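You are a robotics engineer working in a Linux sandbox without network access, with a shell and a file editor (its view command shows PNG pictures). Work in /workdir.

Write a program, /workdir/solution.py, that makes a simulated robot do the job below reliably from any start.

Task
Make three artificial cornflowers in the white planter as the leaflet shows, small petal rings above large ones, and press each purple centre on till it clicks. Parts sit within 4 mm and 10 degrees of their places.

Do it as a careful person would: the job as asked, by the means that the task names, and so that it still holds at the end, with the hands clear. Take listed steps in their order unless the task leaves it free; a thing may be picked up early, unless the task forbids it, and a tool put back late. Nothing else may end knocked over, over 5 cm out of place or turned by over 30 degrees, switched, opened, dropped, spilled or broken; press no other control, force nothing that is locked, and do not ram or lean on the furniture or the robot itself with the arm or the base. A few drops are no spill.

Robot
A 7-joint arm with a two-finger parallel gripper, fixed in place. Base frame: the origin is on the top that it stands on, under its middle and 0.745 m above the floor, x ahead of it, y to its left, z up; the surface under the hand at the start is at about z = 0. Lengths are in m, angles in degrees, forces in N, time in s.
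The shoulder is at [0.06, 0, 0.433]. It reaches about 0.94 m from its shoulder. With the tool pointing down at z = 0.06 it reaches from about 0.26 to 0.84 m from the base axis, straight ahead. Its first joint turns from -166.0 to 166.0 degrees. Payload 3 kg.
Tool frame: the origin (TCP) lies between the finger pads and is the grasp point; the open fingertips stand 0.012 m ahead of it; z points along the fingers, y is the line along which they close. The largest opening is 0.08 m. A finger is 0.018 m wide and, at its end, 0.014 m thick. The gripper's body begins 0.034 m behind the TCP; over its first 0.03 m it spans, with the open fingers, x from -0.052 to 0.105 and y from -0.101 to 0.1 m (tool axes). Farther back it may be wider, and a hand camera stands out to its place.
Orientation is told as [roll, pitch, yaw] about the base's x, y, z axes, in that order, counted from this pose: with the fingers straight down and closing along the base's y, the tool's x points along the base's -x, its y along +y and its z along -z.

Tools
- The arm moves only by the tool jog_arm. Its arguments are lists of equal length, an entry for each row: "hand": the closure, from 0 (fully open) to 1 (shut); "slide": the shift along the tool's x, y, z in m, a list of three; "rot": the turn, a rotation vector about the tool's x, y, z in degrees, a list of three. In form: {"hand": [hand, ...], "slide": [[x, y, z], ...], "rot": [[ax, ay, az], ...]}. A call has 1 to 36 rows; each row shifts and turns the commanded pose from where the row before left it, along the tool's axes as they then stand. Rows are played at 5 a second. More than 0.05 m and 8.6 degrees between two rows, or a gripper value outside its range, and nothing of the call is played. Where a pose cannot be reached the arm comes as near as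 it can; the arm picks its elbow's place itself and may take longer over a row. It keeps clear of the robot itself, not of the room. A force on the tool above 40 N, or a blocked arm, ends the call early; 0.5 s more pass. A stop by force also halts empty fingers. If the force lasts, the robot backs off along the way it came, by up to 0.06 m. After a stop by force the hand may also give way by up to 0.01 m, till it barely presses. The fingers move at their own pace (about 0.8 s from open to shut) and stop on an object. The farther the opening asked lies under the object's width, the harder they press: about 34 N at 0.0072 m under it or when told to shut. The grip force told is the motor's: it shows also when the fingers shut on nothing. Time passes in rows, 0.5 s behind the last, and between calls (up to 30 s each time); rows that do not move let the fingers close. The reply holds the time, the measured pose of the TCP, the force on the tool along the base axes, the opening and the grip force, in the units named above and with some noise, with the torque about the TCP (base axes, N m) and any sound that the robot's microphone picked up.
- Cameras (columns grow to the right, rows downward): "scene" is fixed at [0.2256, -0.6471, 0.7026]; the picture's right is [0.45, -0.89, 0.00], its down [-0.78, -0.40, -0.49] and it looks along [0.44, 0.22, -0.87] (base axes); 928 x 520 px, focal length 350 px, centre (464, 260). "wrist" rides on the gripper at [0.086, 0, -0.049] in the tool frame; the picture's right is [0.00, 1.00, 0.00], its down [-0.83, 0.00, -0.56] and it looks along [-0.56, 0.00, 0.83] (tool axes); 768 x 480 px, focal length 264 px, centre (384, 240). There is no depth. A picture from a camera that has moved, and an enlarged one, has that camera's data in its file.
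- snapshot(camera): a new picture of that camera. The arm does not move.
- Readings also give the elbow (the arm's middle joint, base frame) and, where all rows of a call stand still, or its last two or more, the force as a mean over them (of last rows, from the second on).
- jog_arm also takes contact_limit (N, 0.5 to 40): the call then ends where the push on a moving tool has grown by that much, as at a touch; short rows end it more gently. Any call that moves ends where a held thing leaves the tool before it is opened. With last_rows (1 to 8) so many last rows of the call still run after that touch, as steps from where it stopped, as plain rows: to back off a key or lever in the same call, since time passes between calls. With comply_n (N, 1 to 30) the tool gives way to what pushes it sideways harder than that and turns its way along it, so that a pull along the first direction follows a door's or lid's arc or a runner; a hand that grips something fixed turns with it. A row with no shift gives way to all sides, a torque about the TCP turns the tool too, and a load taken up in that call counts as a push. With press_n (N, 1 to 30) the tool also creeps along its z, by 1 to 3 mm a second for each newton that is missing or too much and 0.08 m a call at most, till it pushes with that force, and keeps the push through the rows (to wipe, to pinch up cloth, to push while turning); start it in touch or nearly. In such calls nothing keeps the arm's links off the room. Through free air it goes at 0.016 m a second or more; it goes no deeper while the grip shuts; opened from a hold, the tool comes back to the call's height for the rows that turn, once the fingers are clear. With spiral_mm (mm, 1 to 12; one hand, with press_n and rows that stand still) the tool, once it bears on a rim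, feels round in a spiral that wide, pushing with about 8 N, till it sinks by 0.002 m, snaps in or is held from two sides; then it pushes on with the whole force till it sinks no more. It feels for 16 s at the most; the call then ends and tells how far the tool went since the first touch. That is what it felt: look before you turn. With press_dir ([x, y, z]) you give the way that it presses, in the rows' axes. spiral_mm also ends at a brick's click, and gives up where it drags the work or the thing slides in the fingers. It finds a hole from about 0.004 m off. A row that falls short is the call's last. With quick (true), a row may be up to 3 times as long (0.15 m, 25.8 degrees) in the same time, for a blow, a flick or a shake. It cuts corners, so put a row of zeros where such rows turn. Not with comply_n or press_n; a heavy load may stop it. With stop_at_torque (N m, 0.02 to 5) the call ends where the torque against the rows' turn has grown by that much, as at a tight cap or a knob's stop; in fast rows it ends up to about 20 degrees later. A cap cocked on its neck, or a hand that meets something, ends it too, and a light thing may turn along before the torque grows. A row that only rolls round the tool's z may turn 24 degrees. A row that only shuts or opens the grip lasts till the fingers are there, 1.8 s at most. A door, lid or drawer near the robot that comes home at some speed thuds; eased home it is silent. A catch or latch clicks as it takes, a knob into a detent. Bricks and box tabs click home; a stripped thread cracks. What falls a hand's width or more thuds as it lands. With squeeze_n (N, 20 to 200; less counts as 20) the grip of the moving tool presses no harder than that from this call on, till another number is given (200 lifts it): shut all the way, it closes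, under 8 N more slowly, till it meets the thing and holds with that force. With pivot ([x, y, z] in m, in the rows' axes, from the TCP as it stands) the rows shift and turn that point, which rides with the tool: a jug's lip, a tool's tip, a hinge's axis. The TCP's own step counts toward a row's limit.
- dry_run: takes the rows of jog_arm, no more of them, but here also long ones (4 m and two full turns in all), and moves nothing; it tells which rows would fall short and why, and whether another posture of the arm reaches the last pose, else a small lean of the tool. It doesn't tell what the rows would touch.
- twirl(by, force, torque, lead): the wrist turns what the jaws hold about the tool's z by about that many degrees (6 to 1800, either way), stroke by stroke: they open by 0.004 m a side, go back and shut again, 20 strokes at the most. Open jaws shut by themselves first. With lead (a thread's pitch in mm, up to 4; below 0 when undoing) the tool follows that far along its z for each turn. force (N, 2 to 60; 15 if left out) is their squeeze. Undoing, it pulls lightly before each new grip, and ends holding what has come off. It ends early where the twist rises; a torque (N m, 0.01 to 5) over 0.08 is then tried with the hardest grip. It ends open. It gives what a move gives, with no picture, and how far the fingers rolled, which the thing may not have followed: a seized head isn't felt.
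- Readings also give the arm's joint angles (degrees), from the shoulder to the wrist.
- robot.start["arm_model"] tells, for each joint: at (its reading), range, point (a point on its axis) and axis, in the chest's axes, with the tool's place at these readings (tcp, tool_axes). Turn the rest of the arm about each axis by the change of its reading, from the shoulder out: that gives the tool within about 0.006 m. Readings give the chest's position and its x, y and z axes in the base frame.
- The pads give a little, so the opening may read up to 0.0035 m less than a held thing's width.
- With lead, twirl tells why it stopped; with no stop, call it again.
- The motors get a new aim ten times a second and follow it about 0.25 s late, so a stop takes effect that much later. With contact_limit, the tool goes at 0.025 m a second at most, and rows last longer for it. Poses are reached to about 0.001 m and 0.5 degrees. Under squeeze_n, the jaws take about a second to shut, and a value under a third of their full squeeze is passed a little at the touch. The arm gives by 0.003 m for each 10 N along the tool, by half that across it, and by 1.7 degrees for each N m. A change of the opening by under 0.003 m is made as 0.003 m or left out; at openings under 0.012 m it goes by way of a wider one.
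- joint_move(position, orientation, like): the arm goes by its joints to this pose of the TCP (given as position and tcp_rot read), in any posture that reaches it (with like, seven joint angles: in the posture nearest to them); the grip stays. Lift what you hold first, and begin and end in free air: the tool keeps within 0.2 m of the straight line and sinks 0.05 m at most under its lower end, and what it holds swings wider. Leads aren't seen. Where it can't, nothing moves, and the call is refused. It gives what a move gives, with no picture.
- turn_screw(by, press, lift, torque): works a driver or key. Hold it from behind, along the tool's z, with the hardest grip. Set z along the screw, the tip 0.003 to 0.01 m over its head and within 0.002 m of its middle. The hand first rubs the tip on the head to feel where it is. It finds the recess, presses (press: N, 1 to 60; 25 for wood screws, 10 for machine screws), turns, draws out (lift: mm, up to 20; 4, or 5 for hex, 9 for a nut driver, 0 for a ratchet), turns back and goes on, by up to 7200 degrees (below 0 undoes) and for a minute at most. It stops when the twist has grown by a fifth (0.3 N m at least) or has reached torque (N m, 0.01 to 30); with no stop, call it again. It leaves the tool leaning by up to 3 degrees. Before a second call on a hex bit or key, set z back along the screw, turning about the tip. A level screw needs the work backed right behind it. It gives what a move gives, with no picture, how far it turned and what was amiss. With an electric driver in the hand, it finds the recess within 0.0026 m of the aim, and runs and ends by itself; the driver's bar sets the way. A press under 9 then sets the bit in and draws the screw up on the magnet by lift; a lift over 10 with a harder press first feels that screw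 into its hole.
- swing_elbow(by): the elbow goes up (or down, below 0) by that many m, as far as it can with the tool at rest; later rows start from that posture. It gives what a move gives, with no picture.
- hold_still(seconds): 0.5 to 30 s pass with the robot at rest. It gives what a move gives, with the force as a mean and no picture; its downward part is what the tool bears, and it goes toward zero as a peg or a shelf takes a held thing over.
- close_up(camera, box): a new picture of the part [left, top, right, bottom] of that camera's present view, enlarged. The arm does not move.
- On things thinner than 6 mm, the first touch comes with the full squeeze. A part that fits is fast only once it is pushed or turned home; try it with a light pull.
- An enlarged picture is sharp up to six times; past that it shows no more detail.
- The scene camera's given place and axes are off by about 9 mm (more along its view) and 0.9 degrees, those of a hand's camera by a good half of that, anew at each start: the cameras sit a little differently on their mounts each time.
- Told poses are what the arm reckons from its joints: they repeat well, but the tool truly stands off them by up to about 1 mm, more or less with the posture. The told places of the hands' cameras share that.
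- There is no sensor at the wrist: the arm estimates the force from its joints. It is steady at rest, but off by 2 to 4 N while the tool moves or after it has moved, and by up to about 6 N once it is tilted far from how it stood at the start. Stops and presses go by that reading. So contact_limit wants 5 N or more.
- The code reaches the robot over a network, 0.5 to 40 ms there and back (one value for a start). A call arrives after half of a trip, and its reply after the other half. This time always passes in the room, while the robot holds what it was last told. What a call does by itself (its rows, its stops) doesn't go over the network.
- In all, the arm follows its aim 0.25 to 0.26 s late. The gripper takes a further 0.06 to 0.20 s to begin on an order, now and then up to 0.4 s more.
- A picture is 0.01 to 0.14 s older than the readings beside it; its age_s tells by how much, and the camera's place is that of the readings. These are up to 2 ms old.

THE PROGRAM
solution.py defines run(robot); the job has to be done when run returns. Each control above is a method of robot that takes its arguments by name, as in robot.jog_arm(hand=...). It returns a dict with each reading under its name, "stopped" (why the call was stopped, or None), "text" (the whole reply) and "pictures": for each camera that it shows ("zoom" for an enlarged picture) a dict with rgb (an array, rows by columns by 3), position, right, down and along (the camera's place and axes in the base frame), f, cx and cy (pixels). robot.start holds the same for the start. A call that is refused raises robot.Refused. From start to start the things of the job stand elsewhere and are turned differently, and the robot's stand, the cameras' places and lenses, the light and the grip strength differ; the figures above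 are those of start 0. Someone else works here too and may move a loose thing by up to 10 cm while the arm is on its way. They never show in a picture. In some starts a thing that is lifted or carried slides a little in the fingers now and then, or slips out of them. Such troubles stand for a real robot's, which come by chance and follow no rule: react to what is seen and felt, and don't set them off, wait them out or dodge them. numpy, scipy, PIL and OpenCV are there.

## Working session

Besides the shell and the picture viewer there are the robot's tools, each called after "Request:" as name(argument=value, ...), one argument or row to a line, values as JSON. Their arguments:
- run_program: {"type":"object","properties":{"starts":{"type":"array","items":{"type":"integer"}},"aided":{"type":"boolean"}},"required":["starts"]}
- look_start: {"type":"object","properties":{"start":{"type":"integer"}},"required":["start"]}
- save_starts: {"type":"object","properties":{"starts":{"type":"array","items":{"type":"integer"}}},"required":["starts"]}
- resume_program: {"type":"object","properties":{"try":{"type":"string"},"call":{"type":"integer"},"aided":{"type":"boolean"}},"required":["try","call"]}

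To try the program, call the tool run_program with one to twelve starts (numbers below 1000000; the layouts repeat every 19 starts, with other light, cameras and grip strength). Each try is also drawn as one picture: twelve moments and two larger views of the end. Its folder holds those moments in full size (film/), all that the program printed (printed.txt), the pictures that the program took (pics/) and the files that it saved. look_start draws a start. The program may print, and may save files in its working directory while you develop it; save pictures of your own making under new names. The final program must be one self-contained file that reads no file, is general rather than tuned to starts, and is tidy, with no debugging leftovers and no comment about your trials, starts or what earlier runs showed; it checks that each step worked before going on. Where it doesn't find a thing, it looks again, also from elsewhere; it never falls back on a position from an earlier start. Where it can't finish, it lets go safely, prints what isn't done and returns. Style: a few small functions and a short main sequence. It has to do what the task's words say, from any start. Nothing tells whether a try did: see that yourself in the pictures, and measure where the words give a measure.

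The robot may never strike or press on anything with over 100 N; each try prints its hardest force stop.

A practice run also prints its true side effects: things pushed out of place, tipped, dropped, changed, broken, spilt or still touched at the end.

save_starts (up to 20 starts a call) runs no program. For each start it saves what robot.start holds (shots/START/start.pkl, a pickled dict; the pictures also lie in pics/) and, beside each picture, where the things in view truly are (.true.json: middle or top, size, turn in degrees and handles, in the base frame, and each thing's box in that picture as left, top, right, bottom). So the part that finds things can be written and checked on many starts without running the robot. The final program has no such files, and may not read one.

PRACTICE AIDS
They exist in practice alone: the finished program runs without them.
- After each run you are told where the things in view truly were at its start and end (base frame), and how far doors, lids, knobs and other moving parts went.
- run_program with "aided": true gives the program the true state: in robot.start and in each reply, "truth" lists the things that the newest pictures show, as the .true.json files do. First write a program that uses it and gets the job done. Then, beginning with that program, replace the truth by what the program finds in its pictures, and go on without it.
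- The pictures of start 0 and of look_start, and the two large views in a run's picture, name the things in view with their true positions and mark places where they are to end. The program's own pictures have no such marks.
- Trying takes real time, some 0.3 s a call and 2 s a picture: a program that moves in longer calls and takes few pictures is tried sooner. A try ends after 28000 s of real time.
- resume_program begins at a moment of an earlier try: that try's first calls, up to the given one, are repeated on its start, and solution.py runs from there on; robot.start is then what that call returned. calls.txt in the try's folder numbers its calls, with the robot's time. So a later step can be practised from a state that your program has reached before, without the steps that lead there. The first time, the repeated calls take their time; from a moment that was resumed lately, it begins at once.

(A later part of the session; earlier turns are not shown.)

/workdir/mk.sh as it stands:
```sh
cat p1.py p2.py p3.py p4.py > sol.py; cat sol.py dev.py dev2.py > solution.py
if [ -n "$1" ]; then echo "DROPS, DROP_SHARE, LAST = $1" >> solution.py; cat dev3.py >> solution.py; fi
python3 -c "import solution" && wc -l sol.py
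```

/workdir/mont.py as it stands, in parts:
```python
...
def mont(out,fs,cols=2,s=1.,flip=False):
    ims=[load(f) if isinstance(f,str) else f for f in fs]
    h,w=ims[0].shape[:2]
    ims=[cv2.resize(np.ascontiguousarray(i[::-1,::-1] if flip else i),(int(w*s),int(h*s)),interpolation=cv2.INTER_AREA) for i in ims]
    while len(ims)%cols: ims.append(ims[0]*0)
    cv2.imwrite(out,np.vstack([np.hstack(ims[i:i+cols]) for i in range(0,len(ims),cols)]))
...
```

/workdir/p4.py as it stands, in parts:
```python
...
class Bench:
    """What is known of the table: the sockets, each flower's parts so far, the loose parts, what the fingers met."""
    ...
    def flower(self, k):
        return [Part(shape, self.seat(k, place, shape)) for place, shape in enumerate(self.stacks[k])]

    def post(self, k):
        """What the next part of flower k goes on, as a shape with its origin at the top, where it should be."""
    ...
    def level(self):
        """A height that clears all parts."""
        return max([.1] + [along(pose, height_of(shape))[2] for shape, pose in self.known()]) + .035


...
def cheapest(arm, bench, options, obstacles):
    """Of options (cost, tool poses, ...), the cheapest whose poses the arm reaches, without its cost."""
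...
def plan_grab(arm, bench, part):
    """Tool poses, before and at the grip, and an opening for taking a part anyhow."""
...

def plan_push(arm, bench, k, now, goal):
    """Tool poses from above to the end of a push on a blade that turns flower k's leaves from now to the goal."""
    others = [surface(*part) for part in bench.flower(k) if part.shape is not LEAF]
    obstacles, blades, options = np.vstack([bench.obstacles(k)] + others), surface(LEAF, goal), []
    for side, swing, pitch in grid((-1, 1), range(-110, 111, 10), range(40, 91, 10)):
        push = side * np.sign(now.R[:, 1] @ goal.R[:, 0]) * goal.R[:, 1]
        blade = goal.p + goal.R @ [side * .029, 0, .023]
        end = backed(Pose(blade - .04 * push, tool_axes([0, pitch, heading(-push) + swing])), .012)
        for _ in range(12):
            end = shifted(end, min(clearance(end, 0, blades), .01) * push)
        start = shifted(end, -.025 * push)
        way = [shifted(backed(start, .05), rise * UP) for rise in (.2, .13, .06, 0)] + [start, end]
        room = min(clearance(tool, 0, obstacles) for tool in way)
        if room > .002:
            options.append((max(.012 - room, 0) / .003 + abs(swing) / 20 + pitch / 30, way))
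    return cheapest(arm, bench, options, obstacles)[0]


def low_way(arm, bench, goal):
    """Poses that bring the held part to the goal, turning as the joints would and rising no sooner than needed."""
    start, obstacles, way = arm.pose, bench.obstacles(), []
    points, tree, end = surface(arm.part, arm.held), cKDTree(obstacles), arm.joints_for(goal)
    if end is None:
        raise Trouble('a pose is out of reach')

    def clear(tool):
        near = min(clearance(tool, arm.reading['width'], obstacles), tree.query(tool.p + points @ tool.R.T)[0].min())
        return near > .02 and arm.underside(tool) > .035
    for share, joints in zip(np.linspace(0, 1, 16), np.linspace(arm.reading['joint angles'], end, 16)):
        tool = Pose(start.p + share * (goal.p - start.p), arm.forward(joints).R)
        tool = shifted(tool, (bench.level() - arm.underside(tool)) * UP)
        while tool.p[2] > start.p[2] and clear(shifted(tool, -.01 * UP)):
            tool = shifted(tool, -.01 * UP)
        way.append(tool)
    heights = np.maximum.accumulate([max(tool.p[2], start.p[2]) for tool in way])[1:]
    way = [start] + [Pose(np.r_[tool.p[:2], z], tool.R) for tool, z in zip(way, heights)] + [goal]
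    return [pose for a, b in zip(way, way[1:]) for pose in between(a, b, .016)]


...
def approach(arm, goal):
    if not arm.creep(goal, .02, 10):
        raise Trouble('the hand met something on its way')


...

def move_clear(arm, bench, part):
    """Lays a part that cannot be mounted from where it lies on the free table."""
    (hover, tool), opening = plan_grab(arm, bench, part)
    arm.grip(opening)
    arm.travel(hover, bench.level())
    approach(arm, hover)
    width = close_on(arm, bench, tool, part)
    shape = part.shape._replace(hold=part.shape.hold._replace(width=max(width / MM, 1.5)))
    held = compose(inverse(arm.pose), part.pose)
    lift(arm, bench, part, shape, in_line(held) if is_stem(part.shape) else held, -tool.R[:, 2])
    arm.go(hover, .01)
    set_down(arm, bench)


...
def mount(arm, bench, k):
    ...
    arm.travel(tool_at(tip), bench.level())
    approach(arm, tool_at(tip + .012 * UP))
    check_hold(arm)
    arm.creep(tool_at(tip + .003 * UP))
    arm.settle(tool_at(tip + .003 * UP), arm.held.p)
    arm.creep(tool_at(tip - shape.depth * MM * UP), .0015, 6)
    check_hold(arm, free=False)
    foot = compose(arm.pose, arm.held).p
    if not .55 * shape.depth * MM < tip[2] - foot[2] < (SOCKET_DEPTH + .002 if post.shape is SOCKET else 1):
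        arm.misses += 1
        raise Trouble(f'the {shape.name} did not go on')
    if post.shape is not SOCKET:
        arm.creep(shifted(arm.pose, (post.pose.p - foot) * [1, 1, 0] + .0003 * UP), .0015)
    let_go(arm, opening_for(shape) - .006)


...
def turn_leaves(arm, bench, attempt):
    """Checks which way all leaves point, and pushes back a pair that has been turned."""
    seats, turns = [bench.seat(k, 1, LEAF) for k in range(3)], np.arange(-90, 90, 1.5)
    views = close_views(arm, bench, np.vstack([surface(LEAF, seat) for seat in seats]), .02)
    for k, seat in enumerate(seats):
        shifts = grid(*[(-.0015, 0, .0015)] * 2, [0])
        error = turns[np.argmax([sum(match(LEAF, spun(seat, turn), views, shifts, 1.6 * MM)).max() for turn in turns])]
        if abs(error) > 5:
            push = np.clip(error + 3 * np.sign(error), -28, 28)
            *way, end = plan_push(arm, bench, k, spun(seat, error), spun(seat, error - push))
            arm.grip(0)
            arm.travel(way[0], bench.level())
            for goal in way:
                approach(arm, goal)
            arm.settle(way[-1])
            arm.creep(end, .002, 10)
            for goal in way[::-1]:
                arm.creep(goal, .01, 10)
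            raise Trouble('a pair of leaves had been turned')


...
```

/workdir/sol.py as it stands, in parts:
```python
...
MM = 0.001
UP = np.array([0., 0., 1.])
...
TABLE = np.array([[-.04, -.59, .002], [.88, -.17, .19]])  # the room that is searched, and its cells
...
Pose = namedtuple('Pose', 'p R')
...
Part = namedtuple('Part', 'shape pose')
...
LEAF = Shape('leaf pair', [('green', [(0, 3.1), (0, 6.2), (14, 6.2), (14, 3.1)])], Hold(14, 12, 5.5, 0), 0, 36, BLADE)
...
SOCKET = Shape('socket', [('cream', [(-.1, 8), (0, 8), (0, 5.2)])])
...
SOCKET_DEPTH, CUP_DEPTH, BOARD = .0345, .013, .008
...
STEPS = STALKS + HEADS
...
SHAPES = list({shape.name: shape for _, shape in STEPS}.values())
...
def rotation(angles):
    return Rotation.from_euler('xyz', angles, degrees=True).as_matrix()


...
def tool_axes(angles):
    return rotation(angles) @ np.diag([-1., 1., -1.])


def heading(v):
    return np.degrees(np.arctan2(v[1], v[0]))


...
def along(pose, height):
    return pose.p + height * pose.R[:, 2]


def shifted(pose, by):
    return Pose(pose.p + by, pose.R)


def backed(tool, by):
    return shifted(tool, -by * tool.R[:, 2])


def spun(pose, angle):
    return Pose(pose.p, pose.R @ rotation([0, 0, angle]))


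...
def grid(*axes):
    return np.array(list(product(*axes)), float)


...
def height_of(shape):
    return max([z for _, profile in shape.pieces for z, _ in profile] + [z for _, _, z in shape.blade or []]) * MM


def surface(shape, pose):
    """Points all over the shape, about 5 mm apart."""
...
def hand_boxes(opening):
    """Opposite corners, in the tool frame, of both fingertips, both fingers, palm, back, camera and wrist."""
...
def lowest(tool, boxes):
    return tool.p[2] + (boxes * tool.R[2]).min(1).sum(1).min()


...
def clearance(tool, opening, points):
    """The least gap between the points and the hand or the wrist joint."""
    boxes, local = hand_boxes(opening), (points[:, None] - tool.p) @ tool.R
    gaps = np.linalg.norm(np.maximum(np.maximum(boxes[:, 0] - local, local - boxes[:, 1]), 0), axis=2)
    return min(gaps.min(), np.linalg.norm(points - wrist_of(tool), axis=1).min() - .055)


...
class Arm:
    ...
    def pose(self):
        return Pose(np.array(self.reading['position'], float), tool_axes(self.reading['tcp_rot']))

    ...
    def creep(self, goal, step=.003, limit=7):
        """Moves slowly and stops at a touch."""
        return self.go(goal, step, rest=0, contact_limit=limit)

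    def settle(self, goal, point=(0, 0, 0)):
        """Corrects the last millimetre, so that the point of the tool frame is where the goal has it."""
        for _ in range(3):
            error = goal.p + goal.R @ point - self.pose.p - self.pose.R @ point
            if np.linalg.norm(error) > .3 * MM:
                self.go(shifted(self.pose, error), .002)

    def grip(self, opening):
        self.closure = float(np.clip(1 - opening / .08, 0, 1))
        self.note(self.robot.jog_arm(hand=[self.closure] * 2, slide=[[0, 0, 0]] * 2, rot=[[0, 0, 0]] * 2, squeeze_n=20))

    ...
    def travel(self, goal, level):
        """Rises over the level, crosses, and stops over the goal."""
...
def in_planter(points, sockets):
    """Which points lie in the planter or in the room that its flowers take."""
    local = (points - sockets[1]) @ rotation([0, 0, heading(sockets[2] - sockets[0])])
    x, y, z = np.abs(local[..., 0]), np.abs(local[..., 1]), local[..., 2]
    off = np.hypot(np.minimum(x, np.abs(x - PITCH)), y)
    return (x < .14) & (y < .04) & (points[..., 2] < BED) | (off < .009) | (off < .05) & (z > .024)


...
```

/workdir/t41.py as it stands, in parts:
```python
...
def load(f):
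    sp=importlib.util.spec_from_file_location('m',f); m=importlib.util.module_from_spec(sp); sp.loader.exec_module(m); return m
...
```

```bash
cd /workdir; python3 - <<'E'
s=open('p4.py').read()
old=s[s.index("def plan_push("):s.index("def low_way(")]
new='''def touching(tool, push, points):
    """The tool's pose moved along the push till the shut hand meets the points."""
    for _ in range(12):
        tool = shifted(tool, min(clearance(tool, 0, points), .01) * push)
    return tool


def plan_push(arm, bench, k, now, goal):
    """Tool poses from above to the end of a push on a blade that turns flower k's leaves from now to the goal."""
    others = [surface(*part) for part in bench.flower(k) if part.shape is not LEAF]
    obstacles, blades, options = np.vstack([bench.obstacles(k)] + others), surface(LEAF, goal), []
    for side, swing, pitch in grid((-1, 1), range(-110, 111, 10), range(40, 91, 10)):
        push = side * np.sign(now.R[:, 1] @ goal.R[:, 0]) * goal.R[:, 1]
        blade, axes = goal.p + goal.R @ [side * .029, 0, .023], tool_axes([0, pitch, heading(-push) + swing])
        end = touching(backed(Pose(blade - .04 * push, axes), .012), push, blades)
        start = shifted(end, -.025 * push)
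        way = [shifted(backed(start, .05), rise * UP) for rise in (.2, .13, .06, 0)] + [start, end]
        room = min(clearance(tool, 0, obstacles) for tool in way)
        if room > .002:
            options.append((max(.012 - room, 0) / .003 + abs(swing) / 20 + pitch / 30, way))
    return cheapest(arm, bench, options, obstacles)[0]


def free_slides(points, bearing, obstacles):
    """(direction, length, room at the end) of the level slides that bring the points farther from the obstacles."""
    tree = cKDTree(obstacles)
    for push in rotation(grid([0], [0], bearing + np.arange(0, 360, 90)))[:, :, 0]:
        rooms = [tree.query(points)[0].min()]
        for moved in (points + length * push for length in np.arange(1, 12) * .01):
            room = tree.query(moved)[0].min()
            if room < min(rooms[0] - .002, .008) or moved[:, 1].min() < TABLE[0, 1] + .06:
                break
            rooms.append(room)
        if len(rooms) > 3:
            yield push, .01 * (len(rooms) - 1), rooms[-1]


def plan_rake(arm, bench, part):
    """Tool poses from above to the end of a push along the table that brings a lying part into the open."""
    points, obstacles, options, length = surface(*part), bench.obstacles(part), [], height_of(part.shape)
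    near = obstacles[np.linalg.norm(obstacles - points.mean(0), axis=1) < .36]
    for push, far, gain in free_slides(points, heading(part.pose.R[:, 2]), obstacles):
        for share, swing, pitch in grid(np.linspace(.02, .98, 9), range(0, 360, 30), range(-45, 46, 15)):
            tool = Pose(along(part.pose, share * length) - .04 * push, tool_axes([0, pitch, heading(push) + swing]))
            tool = shifted(tool, (points[:, 2].min() + .002 - lowest(tool, hand_boxes(0))) * UP)
            start = shifted(touching(tool, push, points), -.004 * push)
            way = [shifted(start, rise * UP) for rise in (.2, .1, .02, 0)] + [shifted(start, (far + .004) * push)]
            if clearance(start, 0, points) > .002 and clearance(start, 0, near) > .002:
                room = min(clearance(tool, 0, near) for tool in way)
                cost = max(.01 - room, 0) / .003 + abs(pitch) / 30 + 2 * abs(np.sin(np.radians(swing))) - gain / .02
                options += [(cost + 6 * abs(share - .5), way)] if room > .002 else []
    return cheapest(arm, bench, options, obstacles)[0]


'''
s=s.replace(old,new)
s=s.replace('''def move_clear(arm, bench, part):
    """Lays a part that cannot be mounted from where it lies on the free table."""
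    (hover, tool), opening = plan_grab(arm, bench, part)
''','''def shove(arm, bench, way):
    """Goes along the way with the fingers shut, its last stretch slowly, and back."""
    *way, end = way
    arm.grip(0)
    arm.travel(way[0], bench.level())
    for goal in way:
        approach(arm, goal)
    arm.settle(way[-1])
    arm.creep(end, .002, 10)
    for goal in way[::-1]:
        arm.creep(goal, .01, 10)


def move_clear(arm, bench, part):
    """Lays a part that cannot be mounted from where it lies on the free table, or rakes it there."""
    try:
        (hover, tool), opening = plan_grab(arm, bench, part)
    except Trouble:
        return shove(arm, bench, plan_rake(arm, bench, part))
''')
s=s.replace('''            *way, end = plan_push(arm, bench, k, spun(seat, error), spun(seat, error - push))
            arm.grip(0)
            arm.travel(way[0], bench.level())
            for goal in way:
                approach(arm, goal)
            arm.settle(way[-1])
            arm.creep(end, .002, 10)
            for goal in way[::-1]:
                arm.creep(goal, .01, 10)
''','''            shove(arm, bench, plan_push(arm, bench, k, spun(seat, error), spun(seat, error - push)))
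''')
s=s.replace('''    if not .55 * shape.depth * MM < tip[2] - foot[2] < (SOCKET_DEPTH + .002 if post.shape is SOCKET else 1):
''','''    least, most = (.02, SOCKET_DEPTH + .002) if post.shape is SOCKET else (min(.55 * shape.depth, 5) * MM, 1)
    if not least < tip[2] - foot[2] < most:  # a threaded part is not drawn back: the stem might come with it
''')
open('p4.py','w').write(s)
E
bash mk.sh; cat > t54.py <<'E'
# lying stems all round the planter: which can be taken, grabbed, raked
from ov import *
import time,sys,glob
class R: start=pickle.load(open('shots/0/start.pkl','rb'))
seed=int(sys.argv[1]); N=int(sys.argv[2])
arm=Arm(R); b=Bench(); F=sorted(glob.glob('v/bench_*.pk')); b.sockets,P=pickle.load(open(F[seed%19],'rb')); S={s.name:s for s in SHAPES}
b.parts=[Part(S[n],Pose(*p)) for n,p in P]
rs=np.random.RandomState(seed); im=np.full((480,640,3),255,'u1'); px=lambda p:(int((p[0]-.05)*1000),int((-.14-p[1])*1000))
O=b.obstacles(); [cv2.circle(im,px(o),1,(90,90,90)) for o in O[O[:,2]<.06]]
def can(pt):
    try: plan_grab(arm,b,pt); return 'g'
    except Trouble: pass
    try:
        t=time.time(); way=plan_rake(arm,b,pt); cv2.arrowedLine(im,px(way[-2].p+.012*way[-2].R[:,2]),px(way[-1].p+.012*way[-1].R[:,2]),(0,200,230),1,tipLength=.08); T.append(time.time()-t)
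        moved=Part(pt.shape,shifted(pt.pose,way[-1].p-way[-2].p))
        try: plan_grab(arm,b,moved); return 'r'
        except Trouble: return 'R'
    except Trouble: return 'x'
for k,sh in STEPS[:3]:
    part=min([p for p in b.parts if p.shape is sh],key=lambda p: np.linalg.norm(p.pose.p - b.sockets[1])); t0=time.time(); T=[0]
    b.parts=[p for p in b.parts if p is not part]; res=''
    while len(res)<N:
        yaw=rs.uniform(0,360); Rr=rotation([0,92,yaw])
        xy=part.pose.p[:2]+rs.uniform(.3,1)*(b.sockets[k][:2]+[0,-.09]-part.pose.p[:2])+rs.normal(size=2)*.03
        p=Pose(np.r_[xy,0],Rr); p=shifted(p,-.05*Rr[:,2]); m=along(p,height_of(sh)/2)
        p=shifted(p,((.008 if m[0]<.25 and m[1]<-.23 else 0)-surface(sh,p)[:,2].min())*UP); Q=surface(sh,p)
        if cKDTree(b.obstacles()).query(Q)[0].min()<.003 or Q[:,1].max()>-.2 or in_planter(Q,b.sockets).any(): continue
        pt=Part(sh,p); r=can(pt)
        res+=r; cv2.line(im,px(p.p),px(along(p,height_of(sh))),dict(r=(0,160,0),g=(255,0,0),x=(0,0,255),R=(255,0,255))[r],2 if r!='g' else 1); cv2.circle(im,px(p.p),3,0,-1)
    print(k,sh.name,res,round(time.time()-t0),round(max(T)))
    b.stacks[k].append(sh)
cv2.imwrite(f'v/s{seed}.png',im)
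E
export OMP_NUM_THREADS=1; (python3 t54.py 1 10 & python3 t54.py 2 10; wait; python3 t54.py 3 10 & python3 t54.py 4 10; wait); python3 -c "
from ov import *
mont('v/a.png',[cv2.imread(f'v/s{i}.png') for i in (1,2,3,4)],2)"
```

```text
1442 sol.py
1 long stem gggrRggggg 36 6
2 short stem rggrxgggrg 38 6
0 short stem gggrgRggrr 39 6
1 long stem xRrrgxRRrg 66 6
2 short stem grxRrrxrrx 67 8
0 short stem ggrgrggggg 27 5
1 long stem ggrgxrggrg 49 8
2 short stem grxgrgrrrr 65 8
0 short stem grggrggggr 28 3
1 long stem rgrxgrrggg 51 6
2 short stem rrrggxgrgr 58 9
0 short stem grgrrggggg 37 7
```

View /workdir/v/a.png

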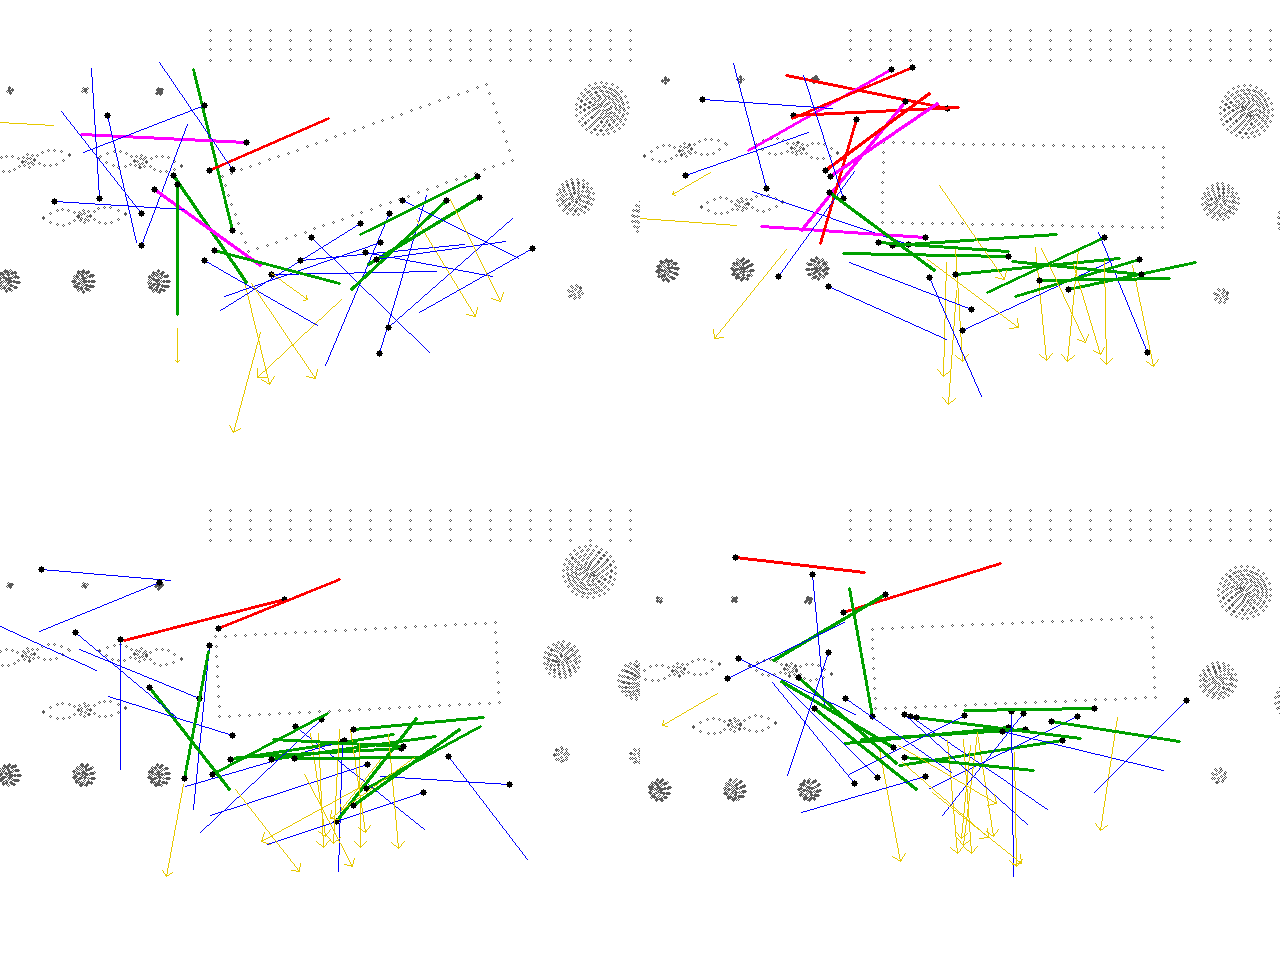

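```bash
cd /workdir; python3 - <<'E'
s=open('p4.py').read()
old=s[s.index("def plan_rake("):s.index("def low_way(")]
new='''def plan_rake(arm, bench, part):
    """Tool poses from above to the end of a push along the table that brings a lying part into the open."""
    points, obstacles, options, length = surface(*part), bench.obstacles(part), [], height_of(part.shape)
    near, ground = obstacles[np.linalg.norm(obstacles - points.mean(0), axis=1) < .36], points[:, 2].min() + .002
    for push, far, gain in free_slides(points, heading(part.pose.R[:, 2]), obstacles):
        for share, swing, pitch in grid(np.linspace(.02, .98, 9), range(0, 360, 30), range(-30, 46, 15)):
            tool = Pose(along(part.pose, share * length) - .04 * push, tool_axes([0, pitch, heading(push) + swing]))
            tool = touching(shifted(tool, (ground - lowest(tool, hand_boxes(0)[:2])) * UP), push, points)
            start = shifted(tool, -.004 * push)
            way = [shifted(start, rise * UP) for rise in (.2, .1, .02, 0)] + [shifted(tool, far * push)]
            if .002 < clearance(start, 0, points) < .005 and lowest(tool, hand_boxes(0)[2:]) > ground:
                room = min(clearance(pose, 0, near) for pose in way)
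                cost = max(.01 - room, 0) / .003 + abs(pitch) / 30 + 2 * abs(np.sin(np.radians(swing))) - gain / .02
                options += [(cost + 6 * abs(share - .5), way)] if room > .002 else []
    return cheapest(arm, bench, options, obstacles)[0]


'''
s=s.replace(old,new); open('p4.py','w').write(s)
E
bash mk.sh; export OMP_NUM_THREADS=1; (python3 t54.py 1 10 & python3 t54.py 2 10; wait; python3 t54.py 3 10 & python3 t54.py 4 10; wait); python3 -c "
from ov import *
mont('v/a.png',[cv2.imread(f'v/s{i}.png') for i in (1,2,3,4)],2)"
```

```text
1442 sol.py
1 long stem gggxxggggg 33 0
2 short stem rggrxgggxg 42 7
0 short stem gggrgxggrr 42 5
1 long stem xxrxgxxxrg 61 6
2 short stem grxxrrxrrx 77 10
0 short stem ggrgrggggg 30 6
1 long stem ggrgxrggrg 56 10
2 short stem grxgxgrrrr 68 9
0 short stem gxggrggggx 24 4
1 long stem rgrxgrrggg 55 6
2 short stem rxrggxgxgr 60 9
0 short stem gxgrrggggg 36 8
```

View /workdir/v/a.png

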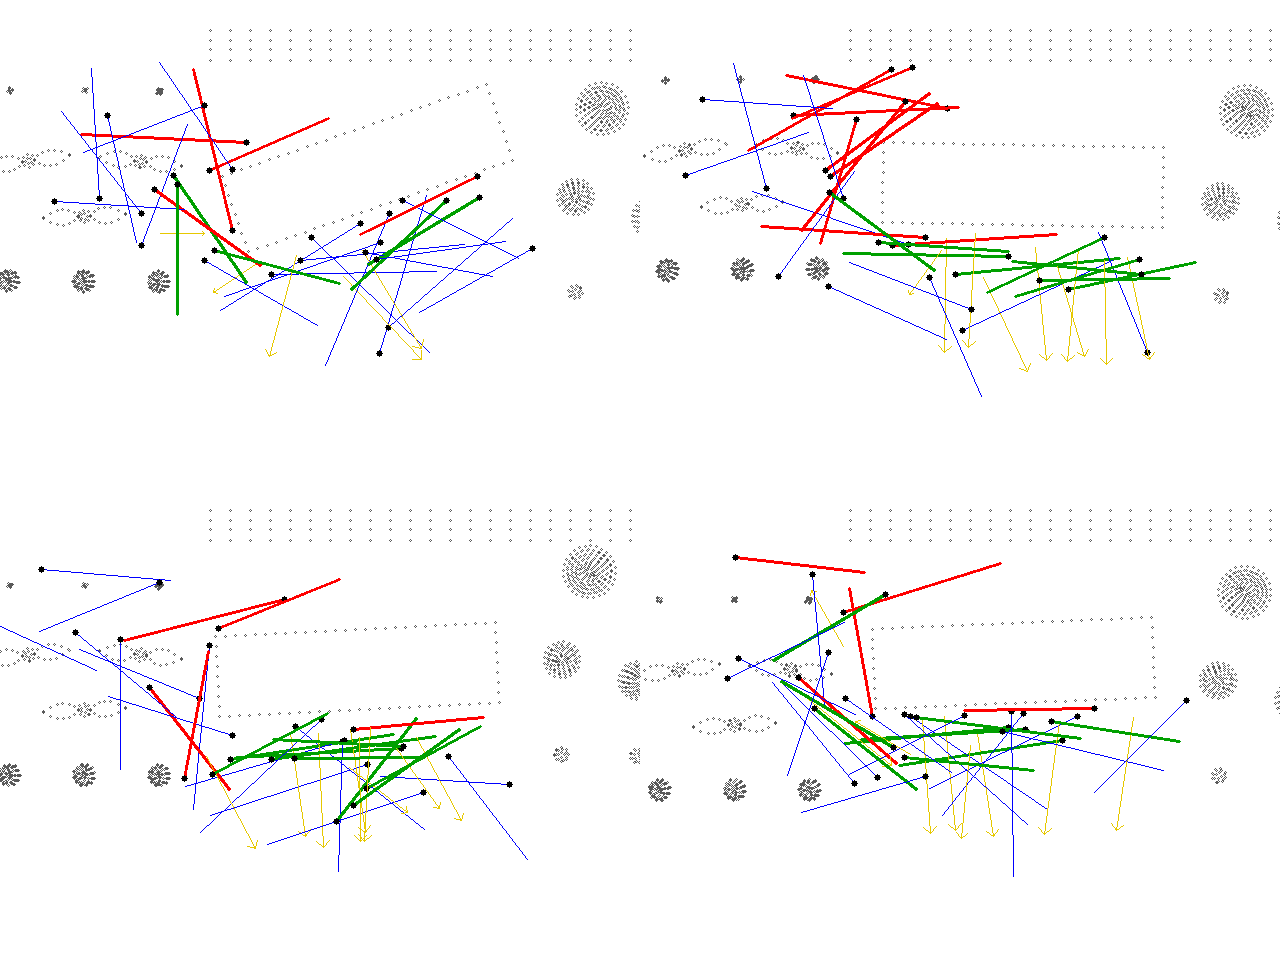

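```bash
cd /workdir; cat dev3.py
```

```text
import random as _rd
_low_way = low_way; _done = set(); _follow = Arm.follow; _drop = [False]
def low_way(arm, bench, goal):
    way = _low_way(arm, bench, goal)
    seed = int(abs(arm.robot.start['pictures']['wrist']['rgb'].sum()))
    group = DROPS[seed % len(DROPS)]
    if _step[0] in group and _step[0] not in _done:
        _done.add(_step[0]); r = _rd.Random(seed + _step[0])
        arm.follow(way[:max(1, int(len(way) * r.uniform(0, DROP_SHARE)))])
        print('  DEV drop at', _brief(arm.reading)); arm.part = None; arm.grip(min(arm.reading['width'] + .025, .08))
        raise Trouble('dev drop')
    return way
ATTEMPTS = 5
def _run(robot):
    arm, bench = Arm(robot), Bench()
    persist(arm, bench, 'Finding the parts', look_round); dead = set()
    for k, shape in STEPS[:LAST]:
        if k in dead: _step[0] += 1; continue
        if not persist(arm, bench, f'Adding the {shape.name} to flower {k + 1}', add_part, k, shape):
            dead.add(k); persist(arm, bench, 'Clearing', leave)
    if not dead and LAST > 16:
        persist(arm, bench, 'Checking the leaves', turn_leaves)
        for k in range(3): persist(arm, bench, f'Checking flower {k + 1}', straighten, k)
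    persist(arm, bench, 'Clearing the hand', leave)
```

```bash
cd /workdir; bash mk.sh '[[0,1,2]], 1., 3'; tail -5 solution.py | cut -c1-100
```

```text
1442 sol.py
            dead.add(k); persist(arm, bench, 'Clearing', leave)
    if not dead and LAST > 16:
        persist(arm, bench, 'Checking the leaves', turn_leaves)
        for k in range(3): persist(arm, bench, f'Checking flower {k + 1}', straighten, k)
    persist(arm, bench, 'Clearing the hand', leave)
```

Request:
run_program(
  starts=[91,93,94,95],
)

```text
start 91: the program ran to its end; ended at 903 s after 605 calls; force stops 1, the hardest at 40 N; side effects: none; picture: runs/036_start91/film.png
truly, at the start (base frame, m): flower planter middle [0.425, -0.354, 0.029], turned -6.0 degrees; short flower stem middle [0.135, -0.239, 0.073], turned 0.0 degrees; leaf pair middle [0.08, -0.309, 0.024], turned 8.0 degrees; flower cup middle [0.062, -0.429, 0.033], turned 0.0 degrees; large blue petal ring middle [0.762, -0.248, 0.015], turned 2.0 degrees; small blue petal ring middle [0.629, -0.342, 0.016], turned 2.0 degrees; long flower stem middle [0.208, -0.24, 0.091], turned 0.0 degrees; leaf pair middle [0.192, -0.308, 0.024], turned -6.0 degrees; flower cup middle [0.137, -0.429, 0.033], turned 0.0 degrees; large yellow petal ring middle [0.652, -0.253, 0.015], turned 2.0 degrees; small yellow petal ring middle [0.781, -0.336, 0.016], turned 2.0 degrees; short flower stem middle [0.06, -0.239, 0.073], turned 0.0 degrees; leaf pair middle [0.136, -0.364, 0.024], turned 3.0 degrees; flower cup middle [0.212, -0.428, 0.033], turned 0.0 degrees; pink bud ring middle [0.706, -0.359, 0.02], turned 2.0 degrees; flower centre middle [0.634, -0.437, 0.017], turned 2.0 degrees
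truly, at the end (base frame, m): flower planter middle [0.425, -0.354, 0.029], turned -6.0 degrees; short flower stem middle [0.333, -0.344, 0.085], turned -80.0 degrees; leaf pair middle [0.081, -0.309, 0.024], turned 8.0 degrees; flower cup middle [0.062, -0.429, 0.033], turned 0.0 degrees; large blue petal ring middle [0.762, -0.248, 0.015], turned 2.0 degrees; small blue petal ring middle [0.629, -0.342, 0.016], turned 2.0 degrees; long flower stem middle [0.425, -0.354, 0.103], turned -142.0 degrees; leaf pair middle [0.193, -0.308, 0.024], turned -6.0 degrees; flower cup middle [0.137, -0.428, 0.033], turned 0.0 degrees; large yellow petal ring middle [0.652, -0.253, 0.015], turned 2.0 degrees; small yellow petal ring middle [0.781, -0.336, 0.016], turned 2.0 degrees; short flower stem middle [0.516, -0.363, 0.085], turned 49.0 degrees; leaf pair middle [0.137, -0.363, 0.024], turned 3.0 degrees; flower cup middle [0.212, -0.428, 0.033], turned 0.0 degrees; pink bud ring middle [0.706, -0.359, 0.02], turned 2.0 degrees; flower centre middle [0.634, -0.437, 0.017], turned 2.0 degrees
5169, -0.3624, 0.0549]] [ 0.0019  0.0042 -0.0017  0.0017 -0.0027 -0.0003]
  fit stem tip [163, 164] at [ 0.3318 -0.3543  0.1472] d=[-1.9 -9.7 -3.2] tilt=0.8 s=0.13 c=0.02
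  lying 17s short stem 276 [183, 184, 185, 186, 187, 188] mid=[ 0.2734 -0.4453  0.0054] tilt=91 s=0.83 true []
  survey 31s 15 missing [] [('short stem', [0.26, -0.382, 0.006])]
  fit short stem [189, 190] at [ 0.2595 -0.3818  0.0054] d=[-0.8  0.5 -0.1] tilt=89.9 s=0.53 c=0.52
  got 2s t=848.6 p=[0.2851, -0.4994, 0.0369] r=[0.1, 0.9, 101.5] j=[-66, 46, 0, 120, -1, 13, -166] w=0.0043 
  fit socket [192, 193] at [ 0.3339 -0.3439  0.0553] d=[0.2 0.6 0.4] tilt=0.0 s=0.95 c=0.99
   ! t=885.6 p=[0.3334, -0.3516, 0.1397] r=[-138.5, 88.8, 125.7] j=[-67, 64, -1, 82, 33, 120, 18] w=0.0043 ['stopped in row 28: F']
  put 2s t=890.5 p=[0.3303, -0.3762, 0.1389] r=[-137.3, 88.8, 126.8] j=[-69, 68, -1, 75, 33, 124, 20] w=0.0173 
  fit stem tip [196, 197] at [ 0.3334 -0.3435  0.1499] d=[-0.3  1.1 -0.5] tilt=0.4 s=0.90 c=0.91
mem 372

start 93: the program ran to its end; ended at 921 s after 570 calls; force stops 0; side effects: none; picture: runs/036_start93/film.png
truly, at the start (base frame, m): flower planter middle [0.423, -0.349, 0.029], turned -5.0 degrees; short flower stem middle [0.143, -0.216, 0.073], turned 0.0 degrees; leaf pair middle [0.087, -0.286, 0.024], turned 8.0 degrees; flower cup middle [0.069, -0.406, 0.033], turned 0.0 degrees; large blue petal ring middle [0.766, -0.252, 0.015], turned 0.0 degrees; small blue petal ring middle [0.629, -0.34, 0.016], turned 0.0 degrees; long flower stem middle [0.215, -0.218, 0.091], turned 0.0 degrees; leaf pair middle [0.199, -0.285, 0.024], turned -6.0 degrees; flower cup middle [0.144, -0.406, 0.033], turned 0.0 degrees; large yellow petal ring middle [0.656, -0.252, 0.015], turned 0.0 degrees; small yellow petal ring middle [0.781, -0.34, 0.016], turned 0.0 degrees; short flower stem middle [0.068, -0.216, 0.073], turned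 0.0 degrees; leaf pair middle [0.143, -0.341, 0.024], turned 3.0 degrees; flower cup middle [0.219, -0.405, 0.033], turned 0.0 degrees; pink bud ring middle [0.705, -0.36, 0.02], turned 0.0 degrees; flower centre middle [0.63, -0.435, 0.017], turned 0.0 degrees
truly, at the end (base frame, m): flower planter middle [0.423, -0.349, 0.029], turned -5.0 degrees; short flower stem middle [0.515, -0.356, 0.085], turned 15.0 degrees; leaf pair middle [0.1, -0.273, 0.015], turned -52.0 degrees; flower cup middle [0.069, -0.406, 0.033], turned 0.0 degrees; large blue petal ring middle [0.766, -0.252, 0.015], turned 0.0 degrees; small blue petal ring middle [0.629, -0.34, 0.016], turned 0.0 degrees; long flower stem middle [0.423, -0.349, 0.103], turned -114.0 degrees; leaf pair middle [0.199, -0.285, 0.024], turned -6.0 degrees; flower cup middle [0.144, -0.406, 0.033], turned 0.0 degrees; large yellow petal ring middle [0.656, -0.252, 0.015], turned 0.0 degrees; small yellow petal ring middle [0.781, -0.34, 0.016], turned 0.0 degrees; short flower stem middle [0.331, -0.341, 0.085], turned -109.0 degrees; leaf pair middle [0.143, -0.341, 0.024], turned 3.0 degrees; flower cup middle [0.219, -0.405, 0.033], turned 0.0 degrees; pink bud ring middle [0.705, -0.36, 0.02], turned 0.0 degrees; flower centre middle [0.63, -0.435, 0.017], turned 0.0 degrees
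=[ 0.4046 -0.5396  0.0048] tilt=90 s=0.82 true []
  lying 7s leaf pair 147 [166, 167, 168] mid=[ 0.1003 -0.2728  0.0137] tilt=87 s=0.65 true []
  survey 44s 15 missing [] [('short stem', [0.34, -0.539, 0.005]), ('leaf pair', [0.088, -0.283, 0.013])]
  fit short stem [169, 170] at [ 0.3396 -0.5388  0.0065] d=[-1.4  0.2 -0. ] tilt=91.0 s=0.85 c=0.81
Adding the short stem to flower 1: the short stem does not come off.
  planter [[0.3319, -0.3412, 0.0543], [0.4236, -0.3484, 0.0543], [0.5153, -0.3556, 0.0543]] [-0.001  -0.0011 -0.0054 -0.0009 -0.0046 -0.0117]
  fit socket [174, 175] at [ 0.332  -0.3411  0.0542] d=[ 0.1  0.1 -0.1] tilt=0.0 s=0.68 c=0.10
   ! t=904.7 p=[0.3309, -0.352, 0.132] r=[4.4, -81.6, 80.7] j=[-69, 59, 2, 89, 28, 110, -163] w=0.0043 ['stopped in row 28: F']
  put 2s t=909.9 p=[0.3283, -0.3768, 0.1359] r=[4.1, -81.6, 81.3] j=[-70, 62, 2, 82, 28, 113, -162] w=0.0173 
  fit stem tip [178, 179] at [ 0.3317 -0.34    0.1484] d=[-0.1  1.3 -1.5] tilt=0.3 s=0.91 c=0.95
mem 384

start 94: the program ran to its end; ended at 1970 s after 1016 calls; force stops 0; side effects: none; picture: runs/036_start94/film.png
truly, at the start (base frame, m): flower planter middle [0.411, -0.304, 0.029], turned 5.0 degrees; short flower stem middle [0.136, -0.25, 0.073], turned -1.0 degrees; leaf pair middle [0.079, -0.319, 0.024], turned 7.0 degrees; flower cup middle [0.058, -0.438, 0.033], turned -1.0 degrees; large blue petal ring middle [0.759, -0.271, 0.015], turned -3.0 degrees; small blue petal ring middle [0.617, -0.351, 0.016], turned -3.0 degrees; long flower stem middle [0.209, -0.253, 0.091], turned -1.0 degrees; leaf pair middle [0.191, -0.32, 0.024], turned -7.0 degrees; flower cup middle [0.133, -0.439, 0.033], turned -1.0 degrees; large yellow petal ring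 middle [0.649, -0.264, 0.015], turned -3.0 degrees; small yellow petal ring middle [0.769, -0.359, 0.016], turned -3.0 degrees; short flower stem middle [0.061, -0.248, 0.073], turned -1.0 degrees; leaf pair middle [0.134, -0.374, 0.024], turned 2.0 degrees; flower cup middle [0.208, -0.441, 0.033], turned -1.0 degrees; pink bud ring middle [0.692, -0.375, 0.02], turned -3.0 degrees; flower centre middle [0.613, -0.446, 0.017], turned -3.0 degrees
truly, at the end (base frame, m): flower planter middle [0.411, -0.304, 0.029], turned 5.0 degrees; short flower stem middle [0.319, -0.312, 0.085], turned -72.0 degrees; leaf pair middle [0.08, -0.32, 0.024], turned 7.0 degrees; flower cup middle [0.06, -0.439, 0.033], turned -1.0 degrees; large blue petal ring middle [0.759, -0.271, 0.015], turned -3.0 degrees; small blue petal ring middle [0.617, -0.351, 0.016], turned -3.0 degrees; long flower stem middle [0.411, -0.304, 0.103], turned -9.0 degrees; leaf pair middle [0.213, -0.313, 0.015], turned -80.0 degrees; flower cup middle [0.135, -0.44, 0.033], turned -1.0 degrees; large yellow petal ring middle [0.649, -0.264, 0.015], turned -3.0 degrees; small yellow petal ring middle [0.769, -0.359, 0.016], turned -3.0 degrees; short flower stem middle [0.502, -0.295, 0.085], turned 54.0 degrees; leaf pair middle [0.151, -0.363, 0.015], turned -64.0 degrees; flower cup middle [0.21, -0.441, 0.033], turned -1.0 degrees; pink bud ring middle [0.692, -0.375, 0.02], turned -3.0 degrees; flower centre middle [0.613, -0.446, 0.017], turned -3.0 degrees
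l yellow ring 182 [315, 316, 317, 318, 319] mid=[ 0.6488 -0.264   0.0139] tilt=0 s=0.60 true []
  survey 110s 16 missing [] [('short stem', [0.516, -0.436, 0.006]), ('leaf pair', [0.198, -0.315, 0.013]), ('leaf pair', [0.137, -0.37, 0.014])]
  fit short stem [320, 321] at [ 0.5162 -0.4362  0.0048] d=[-1.   0.2  0.1] tilt=89.9 s=0.53 c=0.51
Adding the short stem to flower 1: the short stem does not come off.
  planter [[0.3198, -0.3121, 0.0543], [0.4114, -0.3032, 0.0543], [0.5029, -0.2944, 0.0543]] [ 0.0005  0.0015 -0.0079  0.0044 -0.005   0.0001]
  fit socket [325, 326] at [ 0.3194 -0.3116  0.0545] d=[-0.4  0.5  0.2] tilt=0.0 s=0.65 c=0.03
   ! t=1952.2 p=[0.3192, -0.3198, 0.1393] r=[-136.0, 89.2, 139.4] j=[-63, 62, -1, 86, 25, 120, 12] w=0.0044 ['stopped in row 27: F']
  put 2s t=1957.4 p=[0.3215, -0.3443, 0.1394] r=[-135.8, 89.3, 139.7] j=[-64, 66, -1, 79, 24, 124, 14] w=0.0173 
  fit stem tip [329, 330] at [ 0.3199 -0.3124  0.1496] d=[ 0.1 -0.3 -0.3] tilt=0.2 s=0.95 c=1.00
mem 400

start 95: the program ran to its end; ended at 1038 s after 685 calls; force stops 0; side effects: none; picture: runs/036_start95/film.png
truly, at the start (base frame, m): flower planter middle [0.416, -0.319, 0.029], turned -26.0 degrees; short flower stem middle [0.138, -0.255, 0.073], turned -1.0 degrees; leaf pair middle [0.08, -0.324, 0.024], turned 7.0 degrees; flower cup middle [0.059, -0.443, 0.033], turned -1.0 degrees; large blue petal ring middle [0.766, -0.252, 0.015], turned 0.0 degrees; small blue petal ring middle [0.629, -0.34, 0.016], turned 0.0 degrees; long flower stem middle [0.21, -0.259, 0.091], turned -1.0 degrees; leaf pair middle [0.192, -0.326, 0.024], turned -7.0 degrees; flower cup middle [0.134, -0.445, 0.033], turned -1.0 degrees; large yellow petal ring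 middle [0.656, -0.252, 0.015], turned 0.0 degrees; small yellow petal ring middle [0.781, -0.34, 0.016], turned 0.0 degrees; short flower stem middle [0.063, -0.253, 0.073], turned -1.0 degrees; leaf pair middle [0.135, -0.38, 0.024], turned 2.0 degrees; flower cup middle [0.209, -0.446, 0.033], turned -1.0 degrees; pink bud ring middle [0.705, -0.36, 0.02], turned 0.0 degrees; flower centre middle [0.63, -0.435, 0.017], turned 0.0 degrees
truly, at the end (base frame, m): flower planter middle [0.416, -0.319, 0.029], turned -26.0 degrees; short flower stem middle [0.309, -0.369, 0.007], turned 89.0 degrees; leaf pair middle [0.084, -0.326, 0.024], turned 5.0 degrees; flower cup middle [0.059, -0.445, 0.033], turned -3.0 degrees; large blue petal ring middle [0.766, -0.252, 0.015], turned 0.0 degrees; small blue petal ring middle [0.629, -0.34, 0.016], turned 0.0 degrees; long flower stem middle [0.416, -0.319, 0.103], turned -131.0 degrees; leaf pair middle [0.196, -0.331, 0.024], turned -9.0 degrees; flower cup middle [0.134, -0.448, 0.033], turned -3.0 degrees; large yellow petal ring middle [0.656, -0.252, 0.015], turned 0.0 degrees; small yellow petal ring middle [0.781, -0.34, 0.016], turned 0.0 degrees; short flower stem middle [0.499, -0.359, 0.085], turned 48.0 degrees; leaf pair middle [0.137, -0.383, 0.024], turned 0.0 degrees; flower cup middle [0.209, -0.452, 0.033], turned -2.0 degrees; pink bud ring middle [0.705, -0.36, 0.02], turned 0.0 degrees; flower centre middle [0.63, -0.435, 0.017], turned 0.0 degrees
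3, -0.28, 0.0547], [0.417, -0.3204, 0.0547], [0.4996, -0.3608, 0.0547]] [-0.004  -0.0022 -0.0052 -0.0083  0.0009 -0.0055]
  fit stem tip [195, 196] at [ 0.333  -0.284   0.1495] d=[-1.3 -4.  -0.7] tilt=0.4 s=0.05 c=-0.01
  lying 16s short stem 435 [215, 216, 217, 218, 219, 220] mid=[ 0.3099 -0.3705  0.0071] tilt=87 s=0.77 true []
  survey 30s 15 missing [] [('short stem', [0.373, -0.356, 0.004])]
Adding the short stem to flower 1: there is no room for the hand.
  planter [[0.3343, -0.28, 0.0547], [0.417, -0.3204, 0.0547], [0.4996, -0.3608, 0.0547]] [-0.004  -0.0022 -0.0052 -0.0083  0.0009 -0.0055]
  fit stem tip [223, 224] at [ 0.3306 -0.2851  0.1507] d=[-3.7 -5.1  0.5] tilt=0.8 s=0.07 c=0.01
  lying 15s short stem 442 [243, 244, 245, 246, 247, 248] mid=[ 0.3097 -0.3704  0.0069] tilt=87 s=0.80 true []
  survey 29s 15 missing [] [('short stem', [0.373, -0.356, 0.004])]
Adding the short stem to flower 1: there is no room for the hand.
Not done: Adding the short stem to flower 1.
mem 365
```

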